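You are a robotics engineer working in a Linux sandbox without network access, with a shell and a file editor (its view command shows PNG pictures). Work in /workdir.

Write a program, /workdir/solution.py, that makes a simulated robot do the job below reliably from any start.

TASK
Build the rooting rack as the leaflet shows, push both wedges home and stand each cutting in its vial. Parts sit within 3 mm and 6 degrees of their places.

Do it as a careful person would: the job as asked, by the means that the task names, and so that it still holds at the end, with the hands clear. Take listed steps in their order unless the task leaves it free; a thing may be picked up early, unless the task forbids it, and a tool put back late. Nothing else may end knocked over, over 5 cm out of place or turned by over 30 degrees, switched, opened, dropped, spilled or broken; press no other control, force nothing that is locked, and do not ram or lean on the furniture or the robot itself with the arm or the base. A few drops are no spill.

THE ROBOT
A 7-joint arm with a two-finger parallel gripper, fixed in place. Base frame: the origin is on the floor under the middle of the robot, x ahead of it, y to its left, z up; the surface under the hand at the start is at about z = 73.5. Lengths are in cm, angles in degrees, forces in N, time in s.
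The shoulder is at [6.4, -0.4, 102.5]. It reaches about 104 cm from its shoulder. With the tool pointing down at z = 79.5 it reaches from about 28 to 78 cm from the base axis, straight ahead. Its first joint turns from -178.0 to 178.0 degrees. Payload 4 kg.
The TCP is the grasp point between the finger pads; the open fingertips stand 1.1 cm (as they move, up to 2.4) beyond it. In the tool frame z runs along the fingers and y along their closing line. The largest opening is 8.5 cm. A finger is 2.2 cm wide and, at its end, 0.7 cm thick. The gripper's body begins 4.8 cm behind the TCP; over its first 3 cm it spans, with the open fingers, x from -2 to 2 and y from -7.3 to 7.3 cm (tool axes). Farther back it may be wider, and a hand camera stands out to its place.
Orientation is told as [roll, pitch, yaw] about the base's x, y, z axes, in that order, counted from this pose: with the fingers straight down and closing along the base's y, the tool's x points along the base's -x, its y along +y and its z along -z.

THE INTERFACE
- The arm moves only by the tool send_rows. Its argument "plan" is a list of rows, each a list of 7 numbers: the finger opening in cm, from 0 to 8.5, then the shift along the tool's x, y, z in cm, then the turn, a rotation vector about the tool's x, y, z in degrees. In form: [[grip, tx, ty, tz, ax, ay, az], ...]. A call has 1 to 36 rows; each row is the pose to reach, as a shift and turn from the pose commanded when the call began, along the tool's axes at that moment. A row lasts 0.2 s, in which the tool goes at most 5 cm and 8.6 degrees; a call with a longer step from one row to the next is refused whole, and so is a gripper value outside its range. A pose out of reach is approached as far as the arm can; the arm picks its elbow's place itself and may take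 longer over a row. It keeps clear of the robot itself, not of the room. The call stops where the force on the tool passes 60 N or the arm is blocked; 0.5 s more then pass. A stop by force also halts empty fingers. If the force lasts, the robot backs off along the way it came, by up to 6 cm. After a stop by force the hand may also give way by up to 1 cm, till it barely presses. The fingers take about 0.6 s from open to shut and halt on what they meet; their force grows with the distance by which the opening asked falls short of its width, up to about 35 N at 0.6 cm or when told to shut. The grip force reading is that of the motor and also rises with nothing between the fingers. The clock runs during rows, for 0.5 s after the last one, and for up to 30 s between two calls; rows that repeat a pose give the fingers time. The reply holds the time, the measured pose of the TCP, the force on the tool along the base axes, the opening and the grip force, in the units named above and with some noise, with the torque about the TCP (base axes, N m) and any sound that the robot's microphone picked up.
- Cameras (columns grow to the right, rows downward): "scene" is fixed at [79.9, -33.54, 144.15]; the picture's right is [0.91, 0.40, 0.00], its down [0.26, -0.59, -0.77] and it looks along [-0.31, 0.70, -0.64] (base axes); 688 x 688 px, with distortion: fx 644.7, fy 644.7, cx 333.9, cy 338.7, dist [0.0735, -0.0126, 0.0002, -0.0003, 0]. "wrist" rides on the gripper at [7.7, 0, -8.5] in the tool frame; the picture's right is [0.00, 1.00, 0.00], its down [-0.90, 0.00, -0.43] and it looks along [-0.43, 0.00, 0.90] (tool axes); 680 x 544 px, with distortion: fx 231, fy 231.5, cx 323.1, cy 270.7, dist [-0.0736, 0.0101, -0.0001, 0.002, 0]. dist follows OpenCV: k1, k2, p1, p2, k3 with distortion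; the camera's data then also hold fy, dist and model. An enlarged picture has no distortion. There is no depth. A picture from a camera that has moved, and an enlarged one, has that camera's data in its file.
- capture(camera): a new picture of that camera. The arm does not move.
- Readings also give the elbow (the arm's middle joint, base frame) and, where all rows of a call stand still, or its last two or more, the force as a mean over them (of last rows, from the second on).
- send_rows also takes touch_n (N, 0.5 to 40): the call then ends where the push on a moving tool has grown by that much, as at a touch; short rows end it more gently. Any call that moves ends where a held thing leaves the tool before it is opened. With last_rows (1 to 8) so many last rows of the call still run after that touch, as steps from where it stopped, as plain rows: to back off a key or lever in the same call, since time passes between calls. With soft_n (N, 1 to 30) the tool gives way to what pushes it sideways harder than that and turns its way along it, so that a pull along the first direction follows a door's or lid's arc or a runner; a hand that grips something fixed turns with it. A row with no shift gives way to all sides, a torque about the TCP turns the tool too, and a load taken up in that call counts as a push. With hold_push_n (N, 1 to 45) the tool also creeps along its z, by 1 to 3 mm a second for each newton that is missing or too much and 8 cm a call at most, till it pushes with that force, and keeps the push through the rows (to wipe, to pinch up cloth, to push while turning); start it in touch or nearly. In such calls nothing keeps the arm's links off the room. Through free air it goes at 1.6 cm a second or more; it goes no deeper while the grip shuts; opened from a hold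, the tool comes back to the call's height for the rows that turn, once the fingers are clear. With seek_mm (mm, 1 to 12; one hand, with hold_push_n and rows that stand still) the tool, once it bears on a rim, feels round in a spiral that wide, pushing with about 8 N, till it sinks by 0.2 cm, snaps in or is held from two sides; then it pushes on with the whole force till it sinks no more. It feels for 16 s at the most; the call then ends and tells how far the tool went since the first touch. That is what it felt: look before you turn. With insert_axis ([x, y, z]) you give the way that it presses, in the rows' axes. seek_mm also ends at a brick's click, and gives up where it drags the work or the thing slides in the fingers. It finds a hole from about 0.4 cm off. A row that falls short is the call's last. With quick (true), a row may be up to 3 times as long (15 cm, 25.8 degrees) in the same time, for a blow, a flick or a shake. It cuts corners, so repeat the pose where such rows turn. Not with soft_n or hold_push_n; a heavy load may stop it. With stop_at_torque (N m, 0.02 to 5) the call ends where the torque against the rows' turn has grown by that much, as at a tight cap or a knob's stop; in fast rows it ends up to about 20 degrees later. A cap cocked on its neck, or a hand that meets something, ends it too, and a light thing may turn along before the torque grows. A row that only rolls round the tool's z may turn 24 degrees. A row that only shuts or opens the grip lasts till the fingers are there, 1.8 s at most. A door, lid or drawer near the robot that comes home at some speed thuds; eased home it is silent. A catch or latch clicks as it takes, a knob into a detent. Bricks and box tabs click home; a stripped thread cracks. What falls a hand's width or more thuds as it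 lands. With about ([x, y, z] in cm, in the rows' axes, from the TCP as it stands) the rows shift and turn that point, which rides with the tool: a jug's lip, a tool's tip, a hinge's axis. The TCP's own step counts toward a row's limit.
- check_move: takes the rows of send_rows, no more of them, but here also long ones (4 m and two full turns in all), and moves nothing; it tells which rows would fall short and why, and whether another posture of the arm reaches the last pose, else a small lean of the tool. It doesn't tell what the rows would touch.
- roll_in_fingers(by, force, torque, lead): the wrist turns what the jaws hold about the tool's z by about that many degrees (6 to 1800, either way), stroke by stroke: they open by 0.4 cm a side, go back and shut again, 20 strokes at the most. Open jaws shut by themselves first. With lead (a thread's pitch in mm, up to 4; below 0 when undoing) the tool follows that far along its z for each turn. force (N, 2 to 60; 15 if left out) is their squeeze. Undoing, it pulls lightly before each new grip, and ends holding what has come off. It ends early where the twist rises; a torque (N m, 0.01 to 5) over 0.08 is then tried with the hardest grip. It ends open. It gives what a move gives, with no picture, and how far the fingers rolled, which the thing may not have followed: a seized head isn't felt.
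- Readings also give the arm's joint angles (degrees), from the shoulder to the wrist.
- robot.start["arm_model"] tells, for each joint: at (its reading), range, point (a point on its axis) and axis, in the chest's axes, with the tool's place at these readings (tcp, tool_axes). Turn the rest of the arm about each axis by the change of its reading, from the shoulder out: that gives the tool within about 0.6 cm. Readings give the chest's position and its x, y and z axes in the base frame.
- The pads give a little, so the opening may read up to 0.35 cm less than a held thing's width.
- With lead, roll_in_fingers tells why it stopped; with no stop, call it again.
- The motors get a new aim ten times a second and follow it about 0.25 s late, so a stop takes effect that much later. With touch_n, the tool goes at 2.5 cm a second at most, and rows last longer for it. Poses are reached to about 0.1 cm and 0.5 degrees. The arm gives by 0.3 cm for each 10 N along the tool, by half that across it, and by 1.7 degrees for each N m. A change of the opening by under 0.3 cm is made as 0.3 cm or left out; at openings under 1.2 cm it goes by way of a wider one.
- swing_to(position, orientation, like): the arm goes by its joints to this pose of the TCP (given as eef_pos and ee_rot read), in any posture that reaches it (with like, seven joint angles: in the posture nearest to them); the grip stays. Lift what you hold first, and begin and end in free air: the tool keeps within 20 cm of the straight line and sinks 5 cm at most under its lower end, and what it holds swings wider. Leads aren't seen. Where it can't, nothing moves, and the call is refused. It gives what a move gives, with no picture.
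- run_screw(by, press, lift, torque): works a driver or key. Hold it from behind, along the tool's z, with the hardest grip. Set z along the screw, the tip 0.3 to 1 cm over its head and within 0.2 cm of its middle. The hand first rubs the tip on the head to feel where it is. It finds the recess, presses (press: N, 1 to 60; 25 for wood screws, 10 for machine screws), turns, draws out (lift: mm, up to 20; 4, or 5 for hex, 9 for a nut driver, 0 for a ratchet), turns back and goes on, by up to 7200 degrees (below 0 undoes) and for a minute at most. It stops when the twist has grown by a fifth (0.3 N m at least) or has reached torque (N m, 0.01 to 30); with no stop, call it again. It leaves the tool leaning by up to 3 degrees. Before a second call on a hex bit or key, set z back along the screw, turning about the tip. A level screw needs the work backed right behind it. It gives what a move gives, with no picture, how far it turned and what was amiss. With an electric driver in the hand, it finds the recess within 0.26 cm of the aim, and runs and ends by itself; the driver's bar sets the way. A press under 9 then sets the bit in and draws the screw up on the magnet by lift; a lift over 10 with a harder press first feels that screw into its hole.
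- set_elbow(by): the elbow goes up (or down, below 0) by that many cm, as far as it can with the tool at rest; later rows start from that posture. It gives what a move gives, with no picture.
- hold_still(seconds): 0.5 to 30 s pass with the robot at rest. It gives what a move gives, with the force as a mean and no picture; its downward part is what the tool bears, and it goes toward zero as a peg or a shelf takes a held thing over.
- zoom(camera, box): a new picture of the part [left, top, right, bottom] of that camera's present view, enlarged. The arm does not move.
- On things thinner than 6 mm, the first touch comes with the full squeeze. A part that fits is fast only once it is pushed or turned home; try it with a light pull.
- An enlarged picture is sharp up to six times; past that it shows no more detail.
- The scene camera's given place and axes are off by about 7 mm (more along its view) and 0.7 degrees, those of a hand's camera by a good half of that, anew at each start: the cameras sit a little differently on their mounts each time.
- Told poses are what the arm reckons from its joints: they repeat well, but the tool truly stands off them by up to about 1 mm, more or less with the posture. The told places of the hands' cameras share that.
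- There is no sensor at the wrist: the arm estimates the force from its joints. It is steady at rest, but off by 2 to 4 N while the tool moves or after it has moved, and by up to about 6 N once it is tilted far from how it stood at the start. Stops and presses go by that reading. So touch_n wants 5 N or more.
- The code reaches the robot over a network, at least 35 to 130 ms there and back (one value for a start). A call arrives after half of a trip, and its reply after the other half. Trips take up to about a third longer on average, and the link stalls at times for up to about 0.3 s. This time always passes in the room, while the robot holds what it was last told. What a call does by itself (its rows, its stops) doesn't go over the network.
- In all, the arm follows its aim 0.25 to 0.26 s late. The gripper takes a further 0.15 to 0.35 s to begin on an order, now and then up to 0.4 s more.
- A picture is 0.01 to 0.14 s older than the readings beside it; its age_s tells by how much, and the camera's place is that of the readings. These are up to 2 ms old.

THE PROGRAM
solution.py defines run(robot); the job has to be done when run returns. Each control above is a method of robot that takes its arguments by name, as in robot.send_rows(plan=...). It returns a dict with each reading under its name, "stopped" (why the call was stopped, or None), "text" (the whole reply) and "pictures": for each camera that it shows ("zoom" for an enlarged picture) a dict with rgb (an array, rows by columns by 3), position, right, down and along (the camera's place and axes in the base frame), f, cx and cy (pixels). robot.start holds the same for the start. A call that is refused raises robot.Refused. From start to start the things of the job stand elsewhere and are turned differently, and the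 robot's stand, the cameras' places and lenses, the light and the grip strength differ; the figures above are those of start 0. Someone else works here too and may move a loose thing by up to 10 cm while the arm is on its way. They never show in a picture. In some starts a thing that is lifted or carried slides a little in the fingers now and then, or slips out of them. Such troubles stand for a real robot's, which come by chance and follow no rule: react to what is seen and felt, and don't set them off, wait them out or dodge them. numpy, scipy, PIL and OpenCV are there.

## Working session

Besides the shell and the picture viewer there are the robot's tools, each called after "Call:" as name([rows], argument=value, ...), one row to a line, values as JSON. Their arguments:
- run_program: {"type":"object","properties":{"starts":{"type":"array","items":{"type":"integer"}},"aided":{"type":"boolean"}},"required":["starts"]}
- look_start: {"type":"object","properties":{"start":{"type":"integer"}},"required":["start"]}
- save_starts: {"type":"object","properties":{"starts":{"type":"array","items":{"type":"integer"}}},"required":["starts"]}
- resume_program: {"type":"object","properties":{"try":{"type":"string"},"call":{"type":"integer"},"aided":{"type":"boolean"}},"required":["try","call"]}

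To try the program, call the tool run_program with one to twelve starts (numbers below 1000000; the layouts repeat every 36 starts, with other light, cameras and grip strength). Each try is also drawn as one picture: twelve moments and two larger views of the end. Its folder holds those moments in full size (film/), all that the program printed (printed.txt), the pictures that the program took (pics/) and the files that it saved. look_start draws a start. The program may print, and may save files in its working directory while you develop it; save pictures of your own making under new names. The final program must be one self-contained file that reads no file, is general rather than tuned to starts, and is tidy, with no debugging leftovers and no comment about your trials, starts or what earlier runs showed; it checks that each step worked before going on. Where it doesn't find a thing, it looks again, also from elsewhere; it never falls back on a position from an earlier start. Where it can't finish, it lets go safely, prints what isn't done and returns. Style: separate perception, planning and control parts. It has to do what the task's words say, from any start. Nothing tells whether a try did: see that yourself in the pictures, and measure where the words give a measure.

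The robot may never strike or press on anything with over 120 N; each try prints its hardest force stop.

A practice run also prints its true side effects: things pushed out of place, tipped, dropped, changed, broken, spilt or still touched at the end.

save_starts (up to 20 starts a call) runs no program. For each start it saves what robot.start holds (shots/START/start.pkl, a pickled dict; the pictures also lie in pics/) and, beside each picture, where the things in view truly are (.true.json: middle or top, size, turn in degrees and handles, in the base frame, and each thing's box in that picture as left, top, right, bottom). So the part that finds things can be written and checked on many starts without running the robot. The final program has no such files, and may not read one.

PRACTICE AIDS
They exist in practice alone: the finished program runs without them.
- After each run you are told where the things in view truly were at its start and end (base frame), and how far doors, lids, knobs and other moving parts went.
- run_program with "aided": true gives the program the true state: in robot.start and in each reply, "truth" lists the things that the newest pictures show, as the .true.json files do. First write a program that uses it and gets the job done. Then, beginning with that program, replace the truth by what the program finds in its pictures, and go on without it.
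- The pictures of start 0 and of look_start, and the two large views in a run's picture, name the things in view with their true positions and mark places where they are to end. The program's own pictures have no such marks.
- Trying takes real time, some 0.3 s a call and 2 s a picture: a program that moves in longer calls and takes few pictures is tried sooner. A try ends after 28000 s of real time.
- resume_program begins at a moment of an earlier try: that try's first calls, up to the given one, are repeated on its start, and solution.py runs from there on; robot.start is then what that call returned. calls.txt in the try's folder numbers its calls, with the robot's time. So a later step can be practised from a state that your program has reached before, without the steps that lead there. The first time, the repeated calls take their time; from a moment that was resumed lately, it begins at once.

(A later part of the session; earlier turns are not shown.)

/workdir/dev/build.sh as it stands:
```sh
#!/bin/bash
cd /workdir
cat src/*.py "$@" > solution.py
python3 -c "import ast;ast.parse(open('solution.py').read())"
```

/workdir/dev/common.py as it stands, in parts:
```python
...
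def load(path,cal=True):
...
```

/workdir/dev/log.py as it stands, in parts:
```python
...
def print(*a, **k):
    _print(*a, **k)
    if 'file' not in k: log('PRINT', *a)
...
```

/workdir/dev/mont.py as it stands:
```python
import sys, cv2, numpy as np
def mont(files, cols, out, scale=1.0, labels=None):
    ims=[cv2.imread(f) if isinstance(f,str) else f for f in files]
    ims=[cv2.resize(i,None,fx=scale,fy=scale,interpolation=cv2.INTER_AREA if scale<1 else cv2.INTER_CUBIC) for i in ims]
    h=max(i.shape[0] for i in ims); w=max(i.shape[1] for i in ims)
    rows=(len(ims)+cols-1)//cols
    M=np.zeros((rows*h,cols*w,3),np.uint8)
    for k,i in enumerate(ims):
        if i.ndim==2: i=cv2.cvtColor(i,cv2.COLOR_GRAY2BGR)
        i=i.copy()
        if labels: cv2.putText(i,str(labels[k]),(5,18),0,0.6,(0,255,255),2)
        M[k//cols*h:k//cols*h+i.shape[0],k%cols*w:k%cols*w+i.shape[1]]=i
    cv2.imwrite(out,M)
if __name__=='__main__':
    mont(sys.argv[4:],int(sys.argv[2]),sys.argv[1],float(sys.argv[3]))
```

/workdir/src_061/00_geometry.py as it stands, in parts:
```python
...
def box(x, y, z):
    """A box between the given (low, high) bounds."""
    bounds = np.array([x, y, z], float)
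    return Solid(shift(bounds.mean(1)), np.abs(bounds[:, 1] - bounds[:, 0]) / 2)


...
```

```bash
cd /workdir; sed -n 446,466p runs/062_start1886/log.txt | cut -c1-200; echo ...; sed -n 561,652p runs/062_start1886/log.txt | cut -c1-220
```

```text
#274 STEP left wedge real 717
#275   send_ n2  t426 [-17.38   0.02  14.86] F [ 0.8 -1.5 -0.1] g 5.88 0.1 
#276   send_ n1  t427 [-17.3    0.07  16.9 ] F [ 0.8 -0.8  0.6] g 5.88 0.0 
#277   swing n0  t432 [-14.74  -0.    16.3 ] F [1.2 0.2 1.5] g 5.88 0.0 
#278   send_ n3 {'touch_n': 8.0} t435 [-15.54  -0.06  12.23] F [2.9 0.4 1.8] g 5.88 0.1 
#279   send_ n5  t436 [-14.71   0.04  12.31] F [ 1.1 -1.6  0.6] g 5.88 0.0 
#280   send_ n2  t442 [-14.72   0.03  12.29] F [ 0.6 -1.8  0.3] g 3.0 26.8 
#281   send_ n2  t444 [-14.72   0.03  12.3 ] F [ 0.4 -1.6  0.9] g 4.2 0.1 
#282   send_ n3  t445 [-14.72   0.01  16.31] F [ 1.6 -0.5 -1.7] g 4.2 0.1 
#286  fit follow_rack rack [283, 284, 286] [-0.01  0.06  0.    0.    0.    0.03] s0.61 at [-0.01  0.07  0.  ]
#286  fit follow_rack rack [283, 284, 286] [-0.01  0.07  0.    0.    0.    0.02] s0.61 at [-0.01  0.07  0.  ]
#286  fit at_rack rack [283] [ 0.01 -0.06  0.   -0.    0.    0.  ] s0.76 at [ 0.01  0.05 -0.03]
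#286  fit at_rack rack [284] [-0.01 -0.06  0.   -0.   -0.    0.  ] s0.48 at [-0.01  0.05 -0.03]
#286  fit at_rack rack [286] [-0.02 -0.07  0.   -0.    0.   -0.  ] s0.59 at [0.01 0.04 0.06]
#286  fit check_seated WEDGE [283, 284, 286] [-0.   -0.03  0.    0.04 -0.01  0.02] s0.60 at [-14.    -0.03   9.  ]
#286  fit check_seated WEDGE [283, 284, 286] [-0.   -0.03 -0.01  0.31  0.07  0.  ] s0.63 at [-14.    -0.03   8.99]
#286  share bears_out wedge 1.0
#286 SEATED left wedge [0.03 0.04]
#286 STEP right wedge real 754
#286 PLAN right wedge ('wedge', array([  3.74, -11.53,   0.  ]), '>', array([15.7,  0. ,  9. ]), True, np.float64(1.2), 0, 0, np.float64(1.4))
#287   send_ n2  t448 [-14.72   0.02  16.3 ] F [ 1.6 -0.1 -1.7] g 2.4 0.0 
...
#320 STEP right wedge real 844
#321   send_ n2  t493 [17.51  0.02 14.84] F [ 0.1 -0.5 -0.1] g 5.88 0.0 
#322   send_ n1  t494 [17.58  0.09 16.85] F [ 0.3  0.1 -0.5] g 5.88 0.1 
#323   swing n0  t499 [14.66 -0.02 16.28] F [ 0.9 -1.1  1.6] g 5.88 0.1 
#324   send_ n3 {'touch_n': 8.0} t501 [15.53  0.   12.31] F [ 3.5 -0.7  2.7] g 5.88 0.0 
#325   send_ n5  t503 [14.7   0.02 12.25] F [ 4.5 -0.3  0.4] g 5.88 0.0 
#326   send_ n2  t509 [14.68  0.02 12.27] F [ 4.2 -0.4  0.7] g 3.0 26.9 
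#327   send_ n2  t510 [14.68  0.02 12.27] F [ 4.6 -0.4  0.3] g 4.2 0.1 
#328   send_ n3  t512 [14.68  0.02 16.29] F [ 2.2  0.8 -1.4] g 4.2 0.1 
#332  fit follow_rack rack [329, 330, 332] [ 0.01 -0.1   0.    0.    0.    0.05] s0.60 at [-0.01  0.09  0.  ]
#332  fit follow_rack rack [329, 330, 332] [ 0.01 -0.1   0.    0.    0.    0.05] s0.60 at [-0.01  0.09  0.  ]
#332  fit at_rack rack [329] [-0.01 -0.08 -0.    0.    0.    0.  ] s0.78 at [-0.01  0.07 -0.04]
#332  fit at_rack rack [330] [-0.02 -0.09  0.   -0.   -0.    0.  ] s0.55 at [-0.02  0.08 -0.04]
#332  fit at_rack rack [332] [-0.04 -0.08  0.   -0.   -0.    0.  ] s0.57 at [0.   0.06 0.07]
#332  fit check_seated WEDGE [329, 330, 332] [ 0.01  0.01 -0.01 -0.01  0.01  0.  ] s0.57 at [13.99 -0.01  8.99]
#332  fit check_seated WEDGE [329, 330, 332] [ 0.01  0.01 -0.02 -0.52 -0.42 -0.08] s0.61 at [13.99 -0.01  8.98]
#332  share bears_out wedge 0.98
#332 SEATED right wedge [0.02 0.02]
#332 STEP left wedge real 867
#333   send_ n2  t514 [14.68  0.   16.34] F [ 2.3  0.6 -0.7] g 4.48 0.0 
#334   swing n0  t517 [-14.8   -0.05  16.27] F [ 3.5 -0.   2. ] g 4.48 0.0 
#335   send_ n2 {'touch_n': 8.0} t519 [-14.77   0.04  13.16] F [-1.1 -1.2  0.9] g 4.52 0.1 stopped in row 2: the force on the tool changed by as much as was aske
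#335 PRINT left wedge: the hand was held up
#336   send_ n1  t520 [-14.68  -0.    14.66] F [ 0.8 -0.6  0.4] g 4.48 0.0 
#336 STEP left wedge real 873
#337   send_ n2  t521 [-14.68  -0.    14.63] F [ 0.8 -0.6  0.4] g 4.48 0.1 
#338   send_ n8  t523 [-14.7   -1.84  16.21] F [0.9 0.9 1.2] g 4.48 0.1 
#339   send_ n3 {'touch_n': 8.0} t526 [-14.71  -0.82  13.15] F [ 2.4 -2.4  1.5] g 4.52 0.5 stopped in row 3: the force on the tool changed by as much as was aske
#339 PRINT left wedge: the hand was held up
#340   send_ n1  t527 [-14.67  -0.92  14.86] F [ 1.8 -0.5  0.5] g 4.48 0.1 
#340 STEP left wedge real 880
#341   send_ n2  t528 [-14.7   -0.9   14.84] F [ 2.1 -1.1  0.3] g 4.48 0.2 
#342   send_ n1  t529 [-14.72  -0.99  16.86] F [ 1.1 -0.9  0.9] g 4.48 0.0 
#343   send_ n18  t533 [-14.68   1.79  16.18] F [1.4 0.3 0.2] g 4.48 0.1 
#344   send_ n2 {'touch_n': 8.0} t535 [-14.78   0.92  13.21] F [-0.4 -1.1  1.6] g 4.52 0.3 stopped in row 2: the force on the tool changed by as much as was aske
#344 PRINT left wedge: the hand was held up
#345   send_ n1  t536 [-14.63   0.89  14.8 ] F [ 0.1 -0.   0.4] g 4.48 0.0 
#345 STEP left wedge real 887
#346   send_ n2  t537 [-14.65   0.89  14.81] F [ 0.1 -0.1  0.6] g 4.48 0.1 
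#347   swing n0  t542 [-12.82  -3.29  21.6 ] F [2.4 0.7 1.4] g 4.48 0.0 
#348   swing n0  t546 [-14.7   -3.29  15.73] F [ 1.6 -0.6  2. ] g 4.48 0.1 
#349   send_ n2 {'touch_n': 8.0} t548 [-14.79  -1.45  12.9 ] F [-0.5 -0.1  4.3] g 4.52 0.3 stopped in row 2: the force on the tool changed by as much as was aske
#349 PRINT left wedge: the hand was held up
#350   send_ n1  t549 [-14.7   -1.5   14.87] F [ 0.3 -0.7  0.8] g 4.48 0.1 
#350 STEP left wedge real 898
#351   send_ n2  t550 [-14.72  -1.55  14.86] F [ 0.3 -0.4  1.2] g 4.48 0.2 
#352   send_ n2  t551 [-14.72  -1.56  16.92] F [1.5 0.9 0.8] g 4.48 0.0 
#353   swing n0  t554 [-14.69  -0.93  16.31] F [3.5 1.3 1.3] g 4.48 0.0 
#354   send_ n2 {'touch_n': 8.0} t556 [-14.76  -0.45  13.2 ] F [ 0.8 -1.   2.4] g 4.52 0.2 stopped in row 2: the force on the tool changed by as much as was aske
#354 PRINT left wedge: the hand was held up
#355   send_ n1  t557 [-14.7   -0.54  14.74] F [ 1.5  0.8 -2.1] g 4.48 0.1 
#355 STEP left wedge real 905
#356   send_ n2  t558 [-14.72  -0.53  14.74] F [ 1.5  0.8 -2.1] g 4.48 0.1 
#357   swing n0  t562 [-23.48  11.63  22.53] F [ 2.3 -1.3 -0.1] g 4.48 0.1 
#358   swing n0  t567 [-14.71  -4.25  15.17] F [0.8 0.8 2.1] g 4.48 0.2 
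#359   send_ n2 {'touch_n': 8.0} t569 [-14.78  -1.59  12.47] F [ 1.4 -4.7  5.7] g 4.52 1.0 
#360   send_ n2  t570 [-14.69  -1.55  12.43] F [ 1.1 -4.   6. ] g 4.52 1.4 
#361   send_ n2  t572 [-14.58  -1.59  12.2 ] F [ 2.1 -0.7  5.4] g 2.04 0.3 
#362   send_ n2  t573 [-14.57  -1.56  12.04] F [ 3.9 -0.1  2.6] g 4.24 0.0 
#363   send_ n3  t575 [-14.62  -4.27  15.  ] F [ 1.8  0.1 -0.7] g 4.24 0.0 
#367  fit follow_rack rack [364, 365, 367] [-0.14  0.06  0.    0.    0.   -0.09] s0.68 at [-0.14  0.04  0.  ]
#367  fit follow_rack rack [364, 365, 367] [-0.14  0.06  0.    0.    0.   -0.09] s0.68 at [-0.14  0.04  0.  ]
#367  fit at_rack rack [364] [-0.15 -0.04  0.    0.   -0.   -0.  ] s0.75 at [-0.15  0.04  0.02]
#367  fit at_rack rack [365] [-0.15 -0.06 -0.    0.   -0.    0.  ] s0.68 at [-0.15  0.06  0.02]
#367  fit at_rack rack [367] [-0.13 -0.02  0.   -0.    0.   -0.  ] s0.59 at [-0.1   0.08  0.02]
#367  fit check_seated WEDGE [364, 365, 367] [ 0.01 -0.01 -0.    0.02  0.02  0.01] s0.28 at [-13.99  -0.01   9.  ]
#367  fit check_seated WEDGE [364, 365, 367] [-0.01 -0.18  0.17  0.09  0.82  0.09] s0.36 at [-14.01  -0.18   9.17]
#367  share bears_out wedge 0.81
#367 SEATED left wedge [0.25 0.83]
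#367 PRINT left wedge: the wedge did not go home
#368   send_ n1  t576 [-14.59  -4.24  14.96] F [ 1.6  0.1 -0.6] g 4.24 0.0 
#368 STEP left wedge real 937
#369   send_ n2  t577 [-14.59  -4.24  14.97] F [ 1.6  0.1 -0.6] g 4.52 0.1 
#370   send_ n1  t578 [-14.72  -4.25  15.17] F [ 1.8 -0.8 -0.4] g 4.52 0.1 
#371   send_ n2 {'touch_n': 8.0} t580 [-14.76  -1.62  12.3 ] F [-0.2 -2.5  4.3] g 4.56 0.5 
#372   send_ n1  t581 [-14.74  -1.57  12.29] F [ 0.7 -2.3  3.6] g 4.56 0.3 
#373   send_ n2  t583 [-14.74  -1.59  12.24] F [ 3.3 -0.7  0.6] g 2.04 0.4 
#374   send_ n2  t584 [-14.73  -1.59  12.24] F [ 3.  -0.8  0.7] g 4.24 0.0 
#375   send_ n3  t586 [-14.71  -4.3   15.25] F [ 2.3 -0.  -1.6] g 4.24 0.1 
#379  fit follow_rack rack [376, 377, 379] [-0.18  0.02  0.    0.    0.   -0.06] s0.69 at [-0.18  0.01  0.  ]
#379  fit follow_rack rack [376, 377, 379] [-0.18  0.02  0.    0.    0.   -0.05] s0.69 at [-0.18  0.01  0.  ]
#379  fit at_rack rack [376] [-0.18 -0.01  0.    0.    0.    0.  ] s0.74 at [-0.18  0.    0.01]
#379  fit at_rack rack [377] [-0.18 -0.02  0.   -0.   -0.    0.  ] s0.74 at [-0.18  0.01  0.01]
#379  fit at_rack rack [379] [-0.15  0.03  0.   -0.    0.   -0.  ] s0.57 at [-0.13  0.07 -0.02]
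#379  fit check_seated WEDGE [376, 377, 379] [ 0.01 -0.    0.    0.    0.04 -0.  ] s0.16 at [-13.99  -0.     9.  ]
#379  fit check_seated WEDGE [376, 377, 379] [ 0.15  0.18 -0.02 -0.18  0.4  -0.07] s0.25 at [-13.85   0.18   8.98]
#379  share bears_out wedge 0.01
#379 SEATED left wedge False
#379 PRINT left wedge: the wedge does not sit in its place
#380   send_ n1  t587 [-14.72  -4.26  15.21] F [ 2.3 -0.2 -1.4] g 4.24 0.0 
#380 STEP left wedge real 956
#381   send_ n2  t589 [-14.72  -4.26  15.21] F [ 2.3 -0.2 -1.4] g 8.52 0.0 
```

```bash
cd /workdir; sed -n 1500,1625p runs/062_start1886/log.txt | cut -c1-200
```

```text
#792  fit follow_rack rack [789, 790, 792] [ 0.02  0.06  0.    0.    0.   -0.38] s0.47 at [ 0.02 -0.01 -0.  ]
#792  fit follow_rack rack [789, 790, 792] [ 0.03  0.04  0.    0.    0.   -0.7 ] s0.48 at [ 0.03 -0.08  0.  ]
#792  fit at_rack rack [789] [-0.05 -0.05  0.   -0.   -0.    0.  ] s0.50 at [-0.05 -0.05  0.02]
#792  fit at_rack rack [790] [-0.03 -0.05 -0.   -0.    0.   -0.  ] s0.62 at [-0.04 -0.03  0.02]
#792  fit at_rack rack [792] [-0.03 -0.04  0.   -0.    0.    0.  ] s0.49 at [-0.01  0.04  0.03]
#792  held CUTTING [789, 790, 792] [-0.06  0.05 -0.03 -0.01  0.   -0.01] s0.66 at [-9.68 -0.36 11.76]
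#793   send_ n2  t1324 [-8.08 -0.39 14.08] F [-0.1 -1.8  1.1] g 4.08 0.2 
#794   send_ n3  t1325 [-5.44 -0.39 15.55] F [-2.3 -2.1 -0.4] g 4.08 0.0 
#798  fit follow_rack rack [795, 796, 798] [0.02 0.01 0.   0.   0.   0.38] s0.50 at [0.01 0.07 0.  ]
#798  fit follow_rack rack [795, 796, 798] [0.02 0.01 0.   0.   0.   0.4 ] s0.50 at [0.02 0.07 0.  ]
#798  fit at_rack rack [795] [-0.01 -0.04 -0.    0.   -0.   -0.  ] s0.67 at [-0.03 -0.01  0.02]
#798  fit at_rack rack [796] [-0.03  0.1   0.    0.   -0.    0.  ] s0.45 at [ 0.09 -0.03 -0.05]
#798  fit at_rack rack [798] [-0.03 -0.04  0.   -0.    0.    0.  ] s0.57 at [-0.01  0.04  0.03]
#798  fit check_seated CUTTING [795, 796, 798] [-0.02 -0.   -0.02 -0.   -0.04  0.  ] s0.61 at [-9.71 -0.39 11.78]
#798  fit check_seated CUTTING [795, 796, 798] [-0.03  0.   -0.02  0.   -0.04  0.  ] s0.61 at [-9.71 -0.39 11.78]
#798  share bears_out purple cutting 0.53
#798 SEATED purple cutting [0.03 0.04]
#799   send_ n1  t1327 [-5.45 -0.4  15.57] F [-2.3 -2.1 -0.4] g 4.08 0.0 
#799 STEP purple cutting real 2059
#799 STEP green cutting real 2059
#799 PLAN green cutting ('green cutting', array([ -5.38, -23.2 ,   1.69]), '>', array([-3.31, -0.33, 11.8 ]), True, np.float64(2.9), 36, 70, np.float64(8.7))
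#800   send_ n2  t1329 [-5.45 -0.4  15.57] F [-2.2 -2.1 -0.5] g 4.08 0.1 
#801   send_ n3  t1331 [-5.38 -0.39 26.63] F [-0.1 -1.9 -1.1] g 4.08 0.0 
#802   swing n0  t1339 [ -7.68 -23.71  17.59] F [1.3 0.7 0.9] g 4.08 0.0 
#803   send_ n2  t1340 [ -7.62 -23.73  15.53] F [ 0.5 -0.2  2.6] g 4.08 0.0 
#805  fit confirm CUTTING [804, 805] [ 0.   -0.03  0.02 -0.   -0.78 -0.26] s0.91 at [ -5.38 -23.17   1.71]
#805  fit confirm CUTTING [804, 805] [ 0.   -0.03  0.03 -0.   -0.8  -0.24] s0.91 at [ -5.38 -23.17   1.71]
#805  fit confirm CUTTING [804, 805] [ 0.   -0.03  0.02 -0.   -0.78 -0.25] s0.91 at [ -5.38 -23.17   1.71]
#805  share bears_out green cutting 0.76
#806   send_ n6 {'touch_n': 8.0} t1346 [ -7.58 -23.65   5.55] F [-0.3  0.   3.6] g 4.08 0.1 
#808  fit confirm CUTTING [807, 808] [ 0.02  0.03 -0.02  0.    0.09  0.19] s0.80 at [ -5.41 -23.2    1.69]
#808  fit confirm CUTTING [807, 808] [ 0.02  0.03 -0.02 -0.    0.11  0.18] s0.80 at [ -5.41 -23.2    1.69]
#808  fit confirm CUTTING [807, 808] [ 0.02  0.03 -0.03  0.    0.12  0.16] s0.80 at [ -5.41 -23.2    1.68]
#808  share bears_out green cutting 0.8
#809   send_ n2 {'touch_n': 8.0} t1348 [ -7.68 -23.71   3.01] F [1.5 0.1 1.7] g 4.08 0.1 
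#810   send_ n2  t1349 [ -7.68 -23.71   3.02] F [1.5 0.1 1.7] g 3.48 0.1 
#811   send_ n2  t1350 [ -7.68 -23.71   3.02] F [1.5 0.1 1.7] g 3.0 0.1 
#812   send_ n2  t1351 [ -7.68 -23.71   3.02] F [1.4 0.1 1.6] g 2.76 1.9 
#813   send_ n4  t1353 [ -7.69 -23.63   4.54] F [ 1.  -1.8 -0.9] g 2.72 0.4 
#814   send_ n4  t1354 [ -7.7  -23.69  16.15] F [ 0.1 -2.1  0.5] g 2.72 1.4 
#815   swing n0  t1357 [ -3.82 -10.37  24.57] F [ 1.3 -1.3  0. ] g 2.72 1.1 
#816   swing n0  t1364 [-1.74 -1.29 19.54] F [-2.  -2.5 -1.6] g 2.72 0.9 
#820  held CUTTING [817, 818, 820] [  0.18  -0.01  -0.12  -0.03 -10.31   0.07] s0.80 at [-3.42 -0.34 17.58]
#820 PRINT green cutting: the green cutting has slid in the fingers
#821   send_ n1  t1366 [-1.75 -1.28 19.55] F [-2.  -2.5 -1.6] g 2.72 0.4 
#821 STEP green cutting real 2114
#822   send_ n3  t1367 [-2.03 -1.11 19.87] F [-1.7 -2.5 -2. ] g 2.72 1.4 
#826  held CUTTING [823, 824, 826] [ 0.01  0.   -0.02 -0.   -0.06  0.01] s0.76 at [-3.36 -0.37 17.59]
#827   send_ n1 {'touch_n': 8.0} t1370 [-2.02 -1.11 19.88] F [-1.6 -2.5 -1.9] g 2.72 0.6 
#831  fit follow_rack rack [828, 829, 831] [-0.03  0.29  0.    0.    0.    0.54] s0.22 at [-0.03  0.32  0.  ]
#831  fit follow_rack rack [828, 829, 831] [-0.22  1.18  0.    0.    0.    5.13] s0.26 at [-0.28  1.47  0.  ]
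#831  fit at_rack rack [828] [-0.2   0.16 -0.   -0.    0.    0.  ] s0.34 at [0.05 0.2  0.16]
#831  fit at_rack rack [829] [ 0.08  0.01 -0.    0.   -0.    0.  ] s0.20 at [-0.05 -0.07  0.01]
#831  fit at_rack rack [831] [-0.   -0.12 -0.   -0.   -0.   -0.  ] s0.11 at [0.04 0.05 0.1 ]
#831  held CUTTING [828, 829, 831] [ 0.01  0.01  0.01 -0.01  0.    0.01] s0.76 at [-3.36 -0.38 17.59]
#832   send_ n2  t1372 [-2.   -1.11 19.17] F [-0.8 -3.  -0.4] g 2.72 1.0 
#833   send_ n27 {'touch_n': 6} t1378 [-1.96 -1.02 13.98] F [-0.9 -1.9 -0.2] g 2.72 0.7 
#837  fit follow_rack rack [834, 835, 837] [-0.06 -0.    0.    0.    0.    0.32] s0.59 at [-0.06  0.01  0.  ]
#837  fit follow_rack rack [834, 835, 837] [-0.05 -0.    0.    0.    0.    0.33] s0.60 at [-0.05  0.01  0.  ]
#837  fit at_rack rack [834] [ 0.07  0.03 -0.   -0.   -0.   -0.  ] s0.68 at [-0.03 -0.06  0.03]
#837  fit at_rack rack [835] [ 0.08  0.02 -0.   -0.    0.    0.  ] s0.57 at [-0.04 -0.07  0.02]
#837  fit at_rack rack [837] [-0.03  0.03 -0.   -0.   -0.   -0.  ] s0.59 at [-0.04  0.01 -0.02]
#837  held CUTTING [834, 835, 837] [ 1.13  0.02  0.56 -0.01 -1.3   0.02] s0.40 at [-3.26 -0.32 10.44]
#838   send_ n2  t1382 [-2.   -1.02 14.  ] F [-0.8 -1.9 -0.3] g 4.12 0.0 
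#839   send_ n4  t1384 [ 0.28 -2.32 15.55] F [-2.5 -0.8 -2.3] g 4.12 0.1 
#843  fit follow_rack rack [840, 841, 843] [-0.07  0.01  0.    0.    0.    0.26] s0.66 at [-0.08  0.02  0.  ]
#843  fit follow_rack rack [840, 841, 843] [-0.08  0.01  0.    0.    0.    0.28] s0.66 at [-0.08  0.02  0.  ]
#843  fit at_rack rack [840] [ 0.05  0.02 -0.   -0.    0.    0.  ] s0.71 at [-0.03 -0.05  0.02]
#843  fit at_rack rack [841] [ 0.06  0.02 -0.   -0.    0.    0.  ] s0.49 at [-0.03 -0.05  0.02]
#843  fit at_rack rack [843] [-0.05  0.02 -0.   -0.   -0.   -0.  ] s0.61 at [-0.04  0.03 -0.01]
#843  fit check_seated CUTTING [840, 841, 843] [-0.   -0.01  0.    0.   -0.01  0.  ] s0.18 at [-3.31 -0.32 11.8 ]
#843  fit check_seated CUTTING [840, 841, 843] [-0.23 -0.26 -1.34  0.97  0.62  0.  ] s0.27 at [-3.5  -0.04 10.46]
#843  share bears_out green cutting 0.0
#843 SEATED green cutting False
#843 PRINT green cutting: the green cutting does not sit in its place
#844   send_ n1  t1385 [ 0.26 -2.35 16.9 ] F [-1.3 -0.1 -1. ] g 4.12 0.2 
#844 STEP green cutting real 2167
#845   send_ n2  t1387 [ 0.27 -2.31 16.91] F [-1.8  0.5 -0.7] g 8.52 0.1 
#846   send_ n4  t1388 [ 0.8  11.03 24.06] F [-1.2 -3.5 -2.1] g 8.52 0.0 
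#847   swing n0  t1393 [-24.74  -7.61  21.95] F [-0.6 -0.3  0. ] g 8.52 0.1 
#849   send_ n2  t1394 [-24.7   -7.6   26.02] F [0.8 1.1 0.2] g 8.52 0.0 
#850   swing n0  t1397 [ 5.29 -9.68 23.  ] F [-1.3 -0.6  0.9] g 8.52 0.0 
#852   send_ n11  t1400 [35.31 -7.66 19.98] F [ 0.3 -0.8 -0.2] g 8.52 0.1 
#854   swing n0  t1406 [28.22 -6.61 20.02] F [ 1.8 -1.1  1.2] g 8.52 0.0 
#856   swing n0  t1409 [-2.78 -6.7  21.96] F [ 2.3 -0.2  1.8] g 8.52 0.1 
#858   send_ n1  t1410 [-2.78 -6.7  23.96] F [ 0.4 -1.1 -0.6] g 8.52 0.0 
#859   swing n0  t1414 [-32.61  -6.61  22.08] F [ 2.7 -0.1  0.7] g 8.52 0.1 
#861   swing n0  t1419 [-41.6   -7.65  22.01] F [ 1.5 -0.4  0. ] g 8.52 0.0 
#863   send_ n13  t1422 [-10.66  -9.67  23.03] F [-0.4 -0.3  1.7] g 8.52 0.0 
#865   swing n0  t1426 [17.37 -9.69 21.99] F [-0.5 -0.8 -0.4] g 8.52 0.0 
#866  share review red cutting 0.79
#866  share review yellow cutting 0.74
#866 TRUTH [('tradescantia cutting', array([-15.49,  -9.73,   1.45]), 63, 93), ('pothos cutting', array([-1.84, 11.41,  0.65]), -90, 90)]
#866  found green cutting (array([-0.33, 11.39,  0.57]), array([-1.  ,  0.01, -0.01])) 0.61
#866  fit near CUTTING [848, 851, 853, 855] [ 0.26  0.26 -0.01  1.2   0.15  0.  ] s0.59 at [-3.31 -0.35 10.45]
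#866  share near green cutting 0.0
#866 PLAN green cutting ('green cutting', array([-0.33, 11.39,  0.57]), '>', array([36.18, -1.26,  1.55]), False, np.float64(2.45), 10, 12, np.float64(3.3))
#867   send_ n2  t1444 [17.38 -9.67 22.  ] F [ 0.4 -1.4  0.3] g 3.68 0.0 
#868   swing n0  t1450 [-0.55 10.93 14.98] F [ 2.1 -1.2  0.8] g 3.68 0.1 
#870  fit confirm CUTTING [869, 870] [ 0.06  0.02  0.05 -0.   -0.86  0.44] s0.68 at [-0.39 11.37  0.61]
#870  fit confirm CUTTING [869, 870] [ 0.05  0.02  0.06  0.   -0.86  0.44] s0.68 at [-0.39 11.37  0.62]
#870  fit confirm CUTTING [869, 870] [ 0.06  0.02  0.05 -0.   -0.89  0.44] s0.68 at [-0.39 11.37  0.61]
#870  share bears_out green cutting 0.83
#871   send_ n5 {'touch_n': 8.0} t1455 [-0.56 10.89  5.8 ] F [ 0.1 -1.5  2.3] g 3.68 0.1 
#873  fit confirm CUTTING [872, 873] [ 0.   -0.02  0.   -0.   -0.52 -0.25] s0.71 at [-0.39 11.39  0.61]
#873  fit confirm CUTTING [872, 873] [ 0.   -0.02 -0.   -0.   -0.51 -0.24] s0.71 at [-0.39 11.39  0.6 ]
#873  fit confirm CUTTING [872, 873] [ 0.   -0.02  0.   -0.   -0.52 -0.25] s0.71 at [-0.39 11.39  0.61]
#873  share bears_out green cutting 0.73
#874   send_ n2 {'touch_n': 8.0} t1457 [-0.5  10.91  3.34] F [-1.8 -0.6  2. ] g 3.68 0.0 
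#875   send_ n2  t1458 [-0.49 10.91  3.29] F [-2.  -0.7  2. ] g 3.08 0.1 
#876   send_ n2  t1460 [-0.48 10.9   3.29] F [-1.9 -0.8  2. ] g 2.56 0.0 
#877   send_ n2  t1461 [-0.48 10.9   3.29] F [-1.8 -0.7  2. ] g 2.36 1.6 
#878   send_ n4  t1463 [-0.57 10.93  4.77] F [ 0.3 -1.4 -0.9] g 2.32 0.9 
#879   send_ n4  t1465 [-0.55 10.83 16.56] F [-0.  -0.3  0.4] g 2.32 1.1 
#880   swing n0  t1468 [35.46 -1.41 18.74] F [ 0.1 -0.1  0.8] g 2.32 1.3 
#881   send_ n1  t1469 [35.49 -1.37 16.71] F [-0.8 -1.3  0.6] g 2.32 0.7 
#885  held CUTTING [882, 883, 885] [-0.03 -0.    0.03 -0.03 -0.04  0.01] s0.67 at [36.12 -1.21 14.01]
#886   send_ n6 {'touch_n': 8.0} t1476 [35.57 -1.42  6.22] F [ 1.6 -0.1  2.3] g 2.32 1.2 
#887   send_ n10 {'touch_n': 6} t1478 [35.52 -1.44  4.29] F [1.2 1.2 0.9] g 2.32 0.7 
#888   send_ n2  t1480 [35.54 -1.42  4.32] F [1.5 1.2 1.6] g 3.6 0.0 
#889   send_ n3  t1481 [35.   -1.69  7.22] F [ 0.7 -1.8  0.2] g 3.6 0.1 
#890   send_ n3  t1482 [35.03 -1.73 15.24] F [ 1.  -2.1  0. ] g 3.6 0.0 
#890 STEP green cutting real 2263
#890 PLAN green cutting ('green cutting', array([36.18, -1.26,  1.55]), '>', array([-3.31, -0.33, 11.8 ]), True, np.float64(2.9), 36, 60, np.float64(4.6))
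#891   send_ n2  t1484 [35.03 -1.7  15.22] F [ 0.9 -2.2  0.1] g 4.12 0.1 
#892   swing n0  t1490 [34.07 -0.02 18.98] F [ 1.7 -0.   0.8] g 4.12 0.0 
```

```bash
cd /workdir; cat dev/common.py; cat dev/t_wd2.py; python3 - <<'E'
import pickle,os
pc=pickle.load(open('runs/062_start1886/piccalls.pkl','rb'))
fs=sorted(f for f in os.listdir('runs/062_start1886/pics') if f.endswith('.png'))
print(len(pc),len(fs),fs[:5])
E
```

```text
import sys, pickle, time, glob, numpy as np, cv2
sys.path.insert(0,'/workdir'); sys.path.insert(0,'/workdir/dev')
from solution import *
from mont import mont
np.set_printoptions(suppress=True,linewidth=170,precision=2)
class R: pass
def load(path,cal=True):
    d=pickle.load(open(path,'rb')); r=R(); r.start=d['start']; arm=Arm(r); arm.set_board(d['board'])
    cam=lambda p: rigid(Rotation.from_matrix(np.c_[p['right'],p['down'],p['along']]).as_matrix(),p['position'])
    mount=inv(told_tool(r.start))@cam(r.start['pictures']['wrist'])
    views=[arm.view(p,'wrist') for p,_ in d['pics']]
    for v in views: v.told=(v.told[0],v.told[0]@inv(mount)); arm.locate(v)
    if cal:
        board,sup=fit_pose(views,LANDMARKS,np.eye(4),(1.2,1.2,0.4,0,0,1.2))
        arm.set_board(arm.board@board); [arm.locate(v) for v in views]
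        b,m,sup=calibrate(views)
        arm.set_board(arm.board@b); arm.mount_errors['wrist']=m; [arm.locate(v) for v in views]
        d['sup']=sup
    return d,arm,views
def bgr(v): return cv2.cvtColor(np.clip(v.rgb,0,255).astype(np.uint8),cv2.COLOR_RGB2BGR)
def truths(d,arm):
    out=[]; by=untwist(arm.board)[5]
    for t in d['truth']:
        p=apply(inv(arm.board),t['centre'])
        if not any(n==t['name'] and norm(p-q)<0.5 for n,q,_,_ in out): out.append((t['name'],p,(t['yaw']-by+180)%360-180,t['tilt']))
    return out
SURVEYS=['runs/008_start0/survey.pkl']+sorted(glob.glob('runs/009_*/survey.pkl'),key=lambda s:int(s.split('start')[1].split('/')[0]))
def overlay(v,shape,pose,hiders=(),size=400,green=False,pad=1.3,others=()):
    uv=v.project(apply(pose,shape.skin)); lo,hi=np.clip(uv.min(0),0,v.size),np.clip(uv.max(0),0,v.size); c=(lo+hi)/2; h=max((hi-lo).max()/2*pad,10); k=size/(2*h)
    M=np.array([[k,0,size/2-k*c[0]],[0,k,size/2-k*c[1]]])
    src=bgr(v) if not green else cv2.cvtColor(np.clip(128+greenness(v.rgb)*500,0,255).astype(np.uint8),cv2.COLOR_GRAY2BGR)
    im=cv2.warpAffine(src,M,(size,size),flags=cv2.INTER_CUBIC)
    for sh,po,col in ((shape,pose,(0,0,255)),*[(a,b,(255,255,0)) for a,b in others]):
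        for pc in visible_pieces(v,sh,po,hiders):
            for q in (v.project(apply(po,pc[::3]))@M[:,:2].T+M[:,2]):
                if 0<=q[0]<size-1 and 0<=q[1]<size-1: im[int(round(q[1])),int(round(q[0]))]=col; im[int(round(q[1]))+(q[1]<size-2),int(round(q[0]))]=col
    return im
import solution as SOL, os
def load_fits(run):
    F=pickle.load(open(f'runs/{run}/fits.pkl','rb')); cache={}
    files=sorted((f for f in os.listdir(f'runs/{run}/pics') if f.endswith('.png') and not f.startswith('000')),key=lambda f:int(f.split('_')[0]))
    names={c:[f] for c,f in zip(pickle.load(open(f'runs/{run}/piccalls.pkl','rb')),files)}; names[0]=['000_scene.png','000_wrist.png']
    def view(d,off=0):
        v=View.__new__(View); v.__dict__.update(d); c=d['call']-off
        fn=[n for n in names[c] if c or v.name in n][0]
        v.rgb=np.float32(cv2.imread(f'runs/{run}/pics/{fn}')[...,::-1])
        return v
    for f in F:
        f['get']=lambda off=0,f=f:[view(d,off) for d in f['views']]; f['calls']=[d['call'] for d in f['views']]
        f['name']=f['shape'] if isinstance(f['shape'],str) else 'rack'
        f['shape']=getattr(SOL,f['shape']) if isinstance(f['shape'],str) else Shape(f['shape'],BASE.solids)
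        f['hiders']=[Solid(*h) for h in f['hiders']]
    return F
from common import *
import json
run=sys.argv[1]; side=int(sys.argv[2]); a0,a1=map(int,sys.argv[3:5])
pc=pickle.load(open(f'runs/{run}/piccalls.pkl','rb'))
files=sorted((f for f in os.listdir(f'runs/{run}/pics') if f.endswith('.png') and not f.startswith('000')),key=lambda f:int(f.split('_')[0]))
d=pickle.load(open(sorted(glob.glob(f'runs/{run}/state*.pkl'))[0],'rb'))
W=shift(side*14.0,0,RAIL_TOP)@turn(Z,90+90*side); C=shift(side*MORTISE_X,0,BASE_TOP); Rl=shift(0,0,RAIL_SEAT)
frame_=Shape(np.vstack([apply(C,CHEEK.edges),apply(Rl,RAIL.edges)]),[*moved(CHEEK.opaque,C),*moved(RAIL.opaque,Rl)])
ims=[]
for c,fn in zip(pc,files):
    if a0<=c<=a1 and 'zoom' not in fn:
        j=json.load(open(f'runs/{run}/pics/'+fn.replace('.png','.json')))
        im=cv2.imread(f'runs/{run}/pics/'+fn)
        name='scene' if 'scene' in fn else 'wrist'
        v=View(dict(j,rgb=im[...,::-1]),name,dict(ee_rot=[0,0,0],eef_pos=[0,0,0],grip_width=8)).locate(d['board'],d['mount'][name])
        if name=='scene' and v.shows(W[None,:3,3])[0]:
            o=overlay(v,WEDGE,W,size=240,pad=1.5); cv2.putText(o,str(c),(4,16),0,0.5,(255,255,255)); ims.append(o)
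print(len(ims)); ims=ims[:20]
while len(ims)%5: ims.append(ims[0]*0)
cv2.imwrite('view/a.png',np.vstack([np.hstack(ims[i:i+5]) for i in range(0,len(ims),5)]))
503 505 ['000_scene.png', '000_wrist.png', '001_scene.png', '002_zoom.png', '003_zoom.png']
```

```bash
cd /workdir; cat > dev/pic.py <<'E'
# dev/pic.py RUN call call ... : montage of the pictures of those calls -> view/a.png
import sys,os,pickle,cv2,numpy as np
run=sys.argv[1]; S=int(os.environ.get('S',480)); C=int(os.environ.get('C',3))
pc=pickle.load(open(f'/workdir/runs/{run}/piccalls.pkl','rb'))
files=sorted((f for f in os.listdir(f'/workdir/runs/{run}/pics') if f.endswith('.png') and not f.startswith('000')),key=lambda f:int(f.split('_')[0]))
m=dict(zip(pc,files)); ims=[]
for a in sys.argv[2:]:
    c,*box=a.split(':'); im=cv2.imread(f'/workdir/runs/{run}/pics/'+m[int(c)])
    if box: l,t,r,b=map(int,box[0].split(',')); im=im[t:b,l:r]
    k=S/max(im.shape[:2]); im=cv2.resize(im,None,fx=k,fy=k,interpolation=cv2.INTER_CUBIC if k>1 else cv2.INTER_AREA)
    o=np.zeros((S,S,3),np.uint8); o[:im.shape[0],:im.shape[1]]=im[:S,:S]; cv2.putText(o,c,(4,16),0,0.6,(0,255,255),2); ims.append(o)
while len(ims)%C: ims.append(ims[0]*0)
cv2.imwrite('/workdir/view/a.png',np.vstack([np.hstack(ims[i:i+C]) for i in range(0,len(ims),C)]))
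E
python3 dev/pic.py 062_start1886 286 285 331 365 367 366
```

```text
(no output)
```

View /workdir/view/a.png

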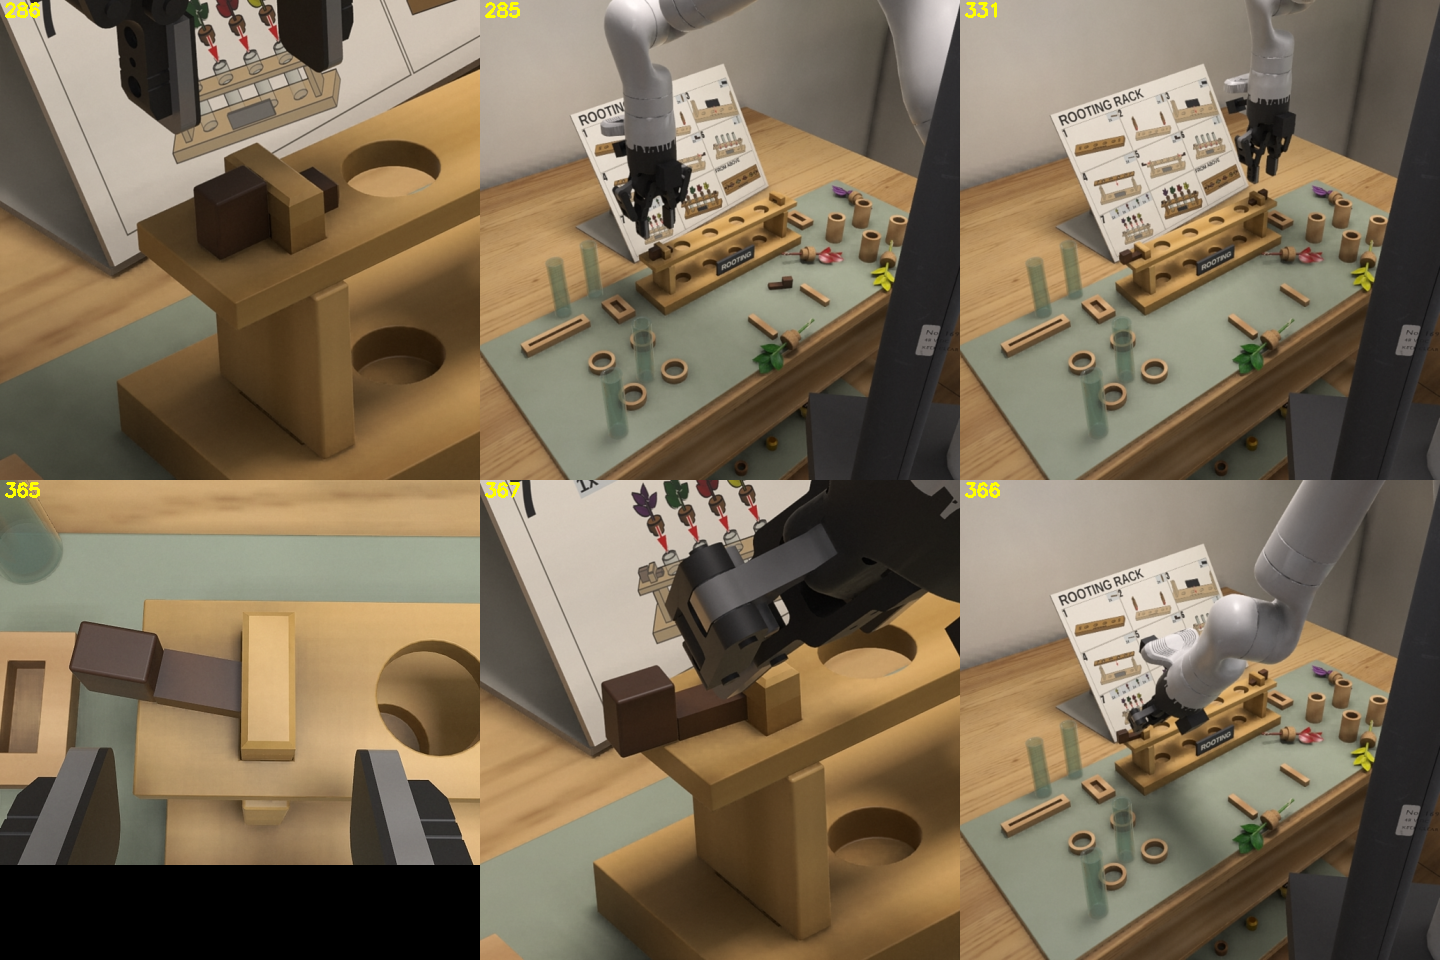

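```bash
cd /workdir; dev/build.sh; dev/py dev/t_wd2.py 062_start1886 -1 280 370; sed -n 466,560p runs/062_start1886/log.txt | grep -v " fit \| share\|held" | cut -c1-200
```

```text
7
#287   send_ n2  t448 [-14.72   0.02  16.3 ] F [ 1.6 -0.1 -1.7] g 2.4 0.0 
#288   swing n0  t453 [  5.19 -12.46  14.92] F [1.7 2.  1.1] g 2.4 0.0 
#291   send_ n5 {'touch_n': 8.0} t458 [  5.2  -12.46   5.25] F [ 1.4 -0.3  4.3] g 2.4 0.0 
#294   send_ n2 {'touch_n': 8.0} t461 [  5.28 -12.47   2.85] F [ 1.3 -1.5  2.8] g 2.4 0.1 
#295   send_ n2  t462 [  5.29 -12.46   2.86] F [ 1.1 -1.2  3. ] g 1.2 26.3 
#296   send_ n3  t463 [  5.27 -12.51   4.36] F [0.1 0.5 0. ] g 1.2 26.6 
#297   send_ n4  t465 [  5.28 -12.53  15.35] F [1.9 2.1 0.5] g 1.2 26.9 
#298   swing n0  t468 [18.38 -0.01 15.35] F [1.1 0.9 0.6] g 1.2 26.4 
#303   send_ n2 {'touch_n': 8.0} t473 [19.19 -0.01 12.06] F [ 1.1  0.3 -0.5] g 1.2 26.6 
#308   send_ n2  t478 [18.64  0.03 11.97] F [2.3 1.5 0.1] g 1.2 26.5 
#309   send_ n28 {'touch_n': 6} t484 [17.52  0.04 11.91] F [2.8 1.7 1.1] g 1.2 27.1 
#314   send_ n2  t488 [17.52  0.04 11.91] F [2.8 1.6 1.1] g 2.4 0.0 
#315   send_ n4  t489 [17.51  0.02 14.87] F [-0.1 -0.5  0. ] g 2.4 0.0 
#319 SEATED right wedge [1.7  0.02]
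#320   send_ n1  t491 [17.51  0.03 14.84] F [ 0.1 -0.5 -0.1] g 2.4 0.0 
```

View /workdir/view/a.png

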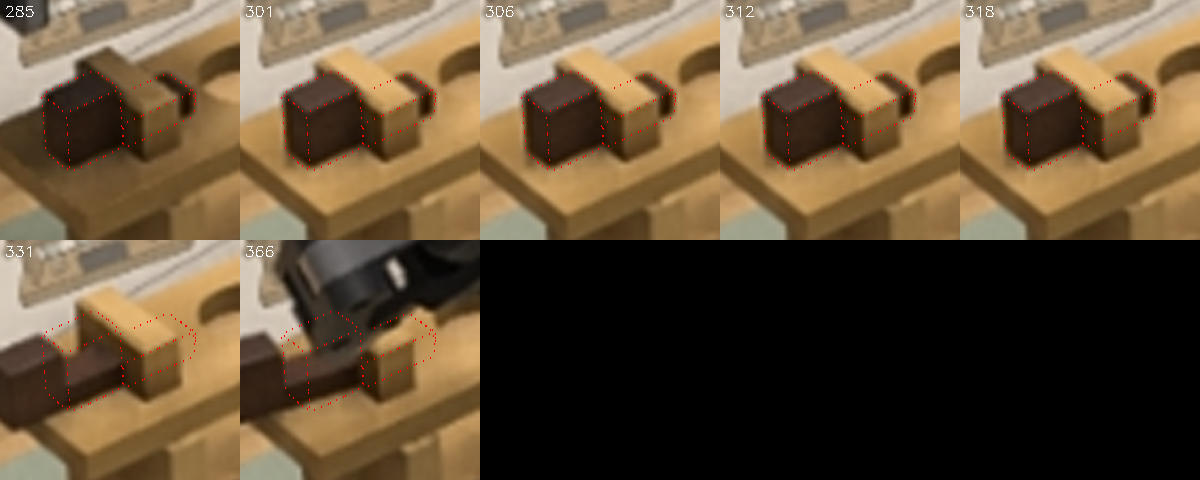

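```bash
cd /workdir; python3 dev/pic.py 062_start1886 819:150,200,500,500 825:150,200,500,500 830:150,200,500,500 836:150,200,500,500 817 828
```

```text
(no output)
```

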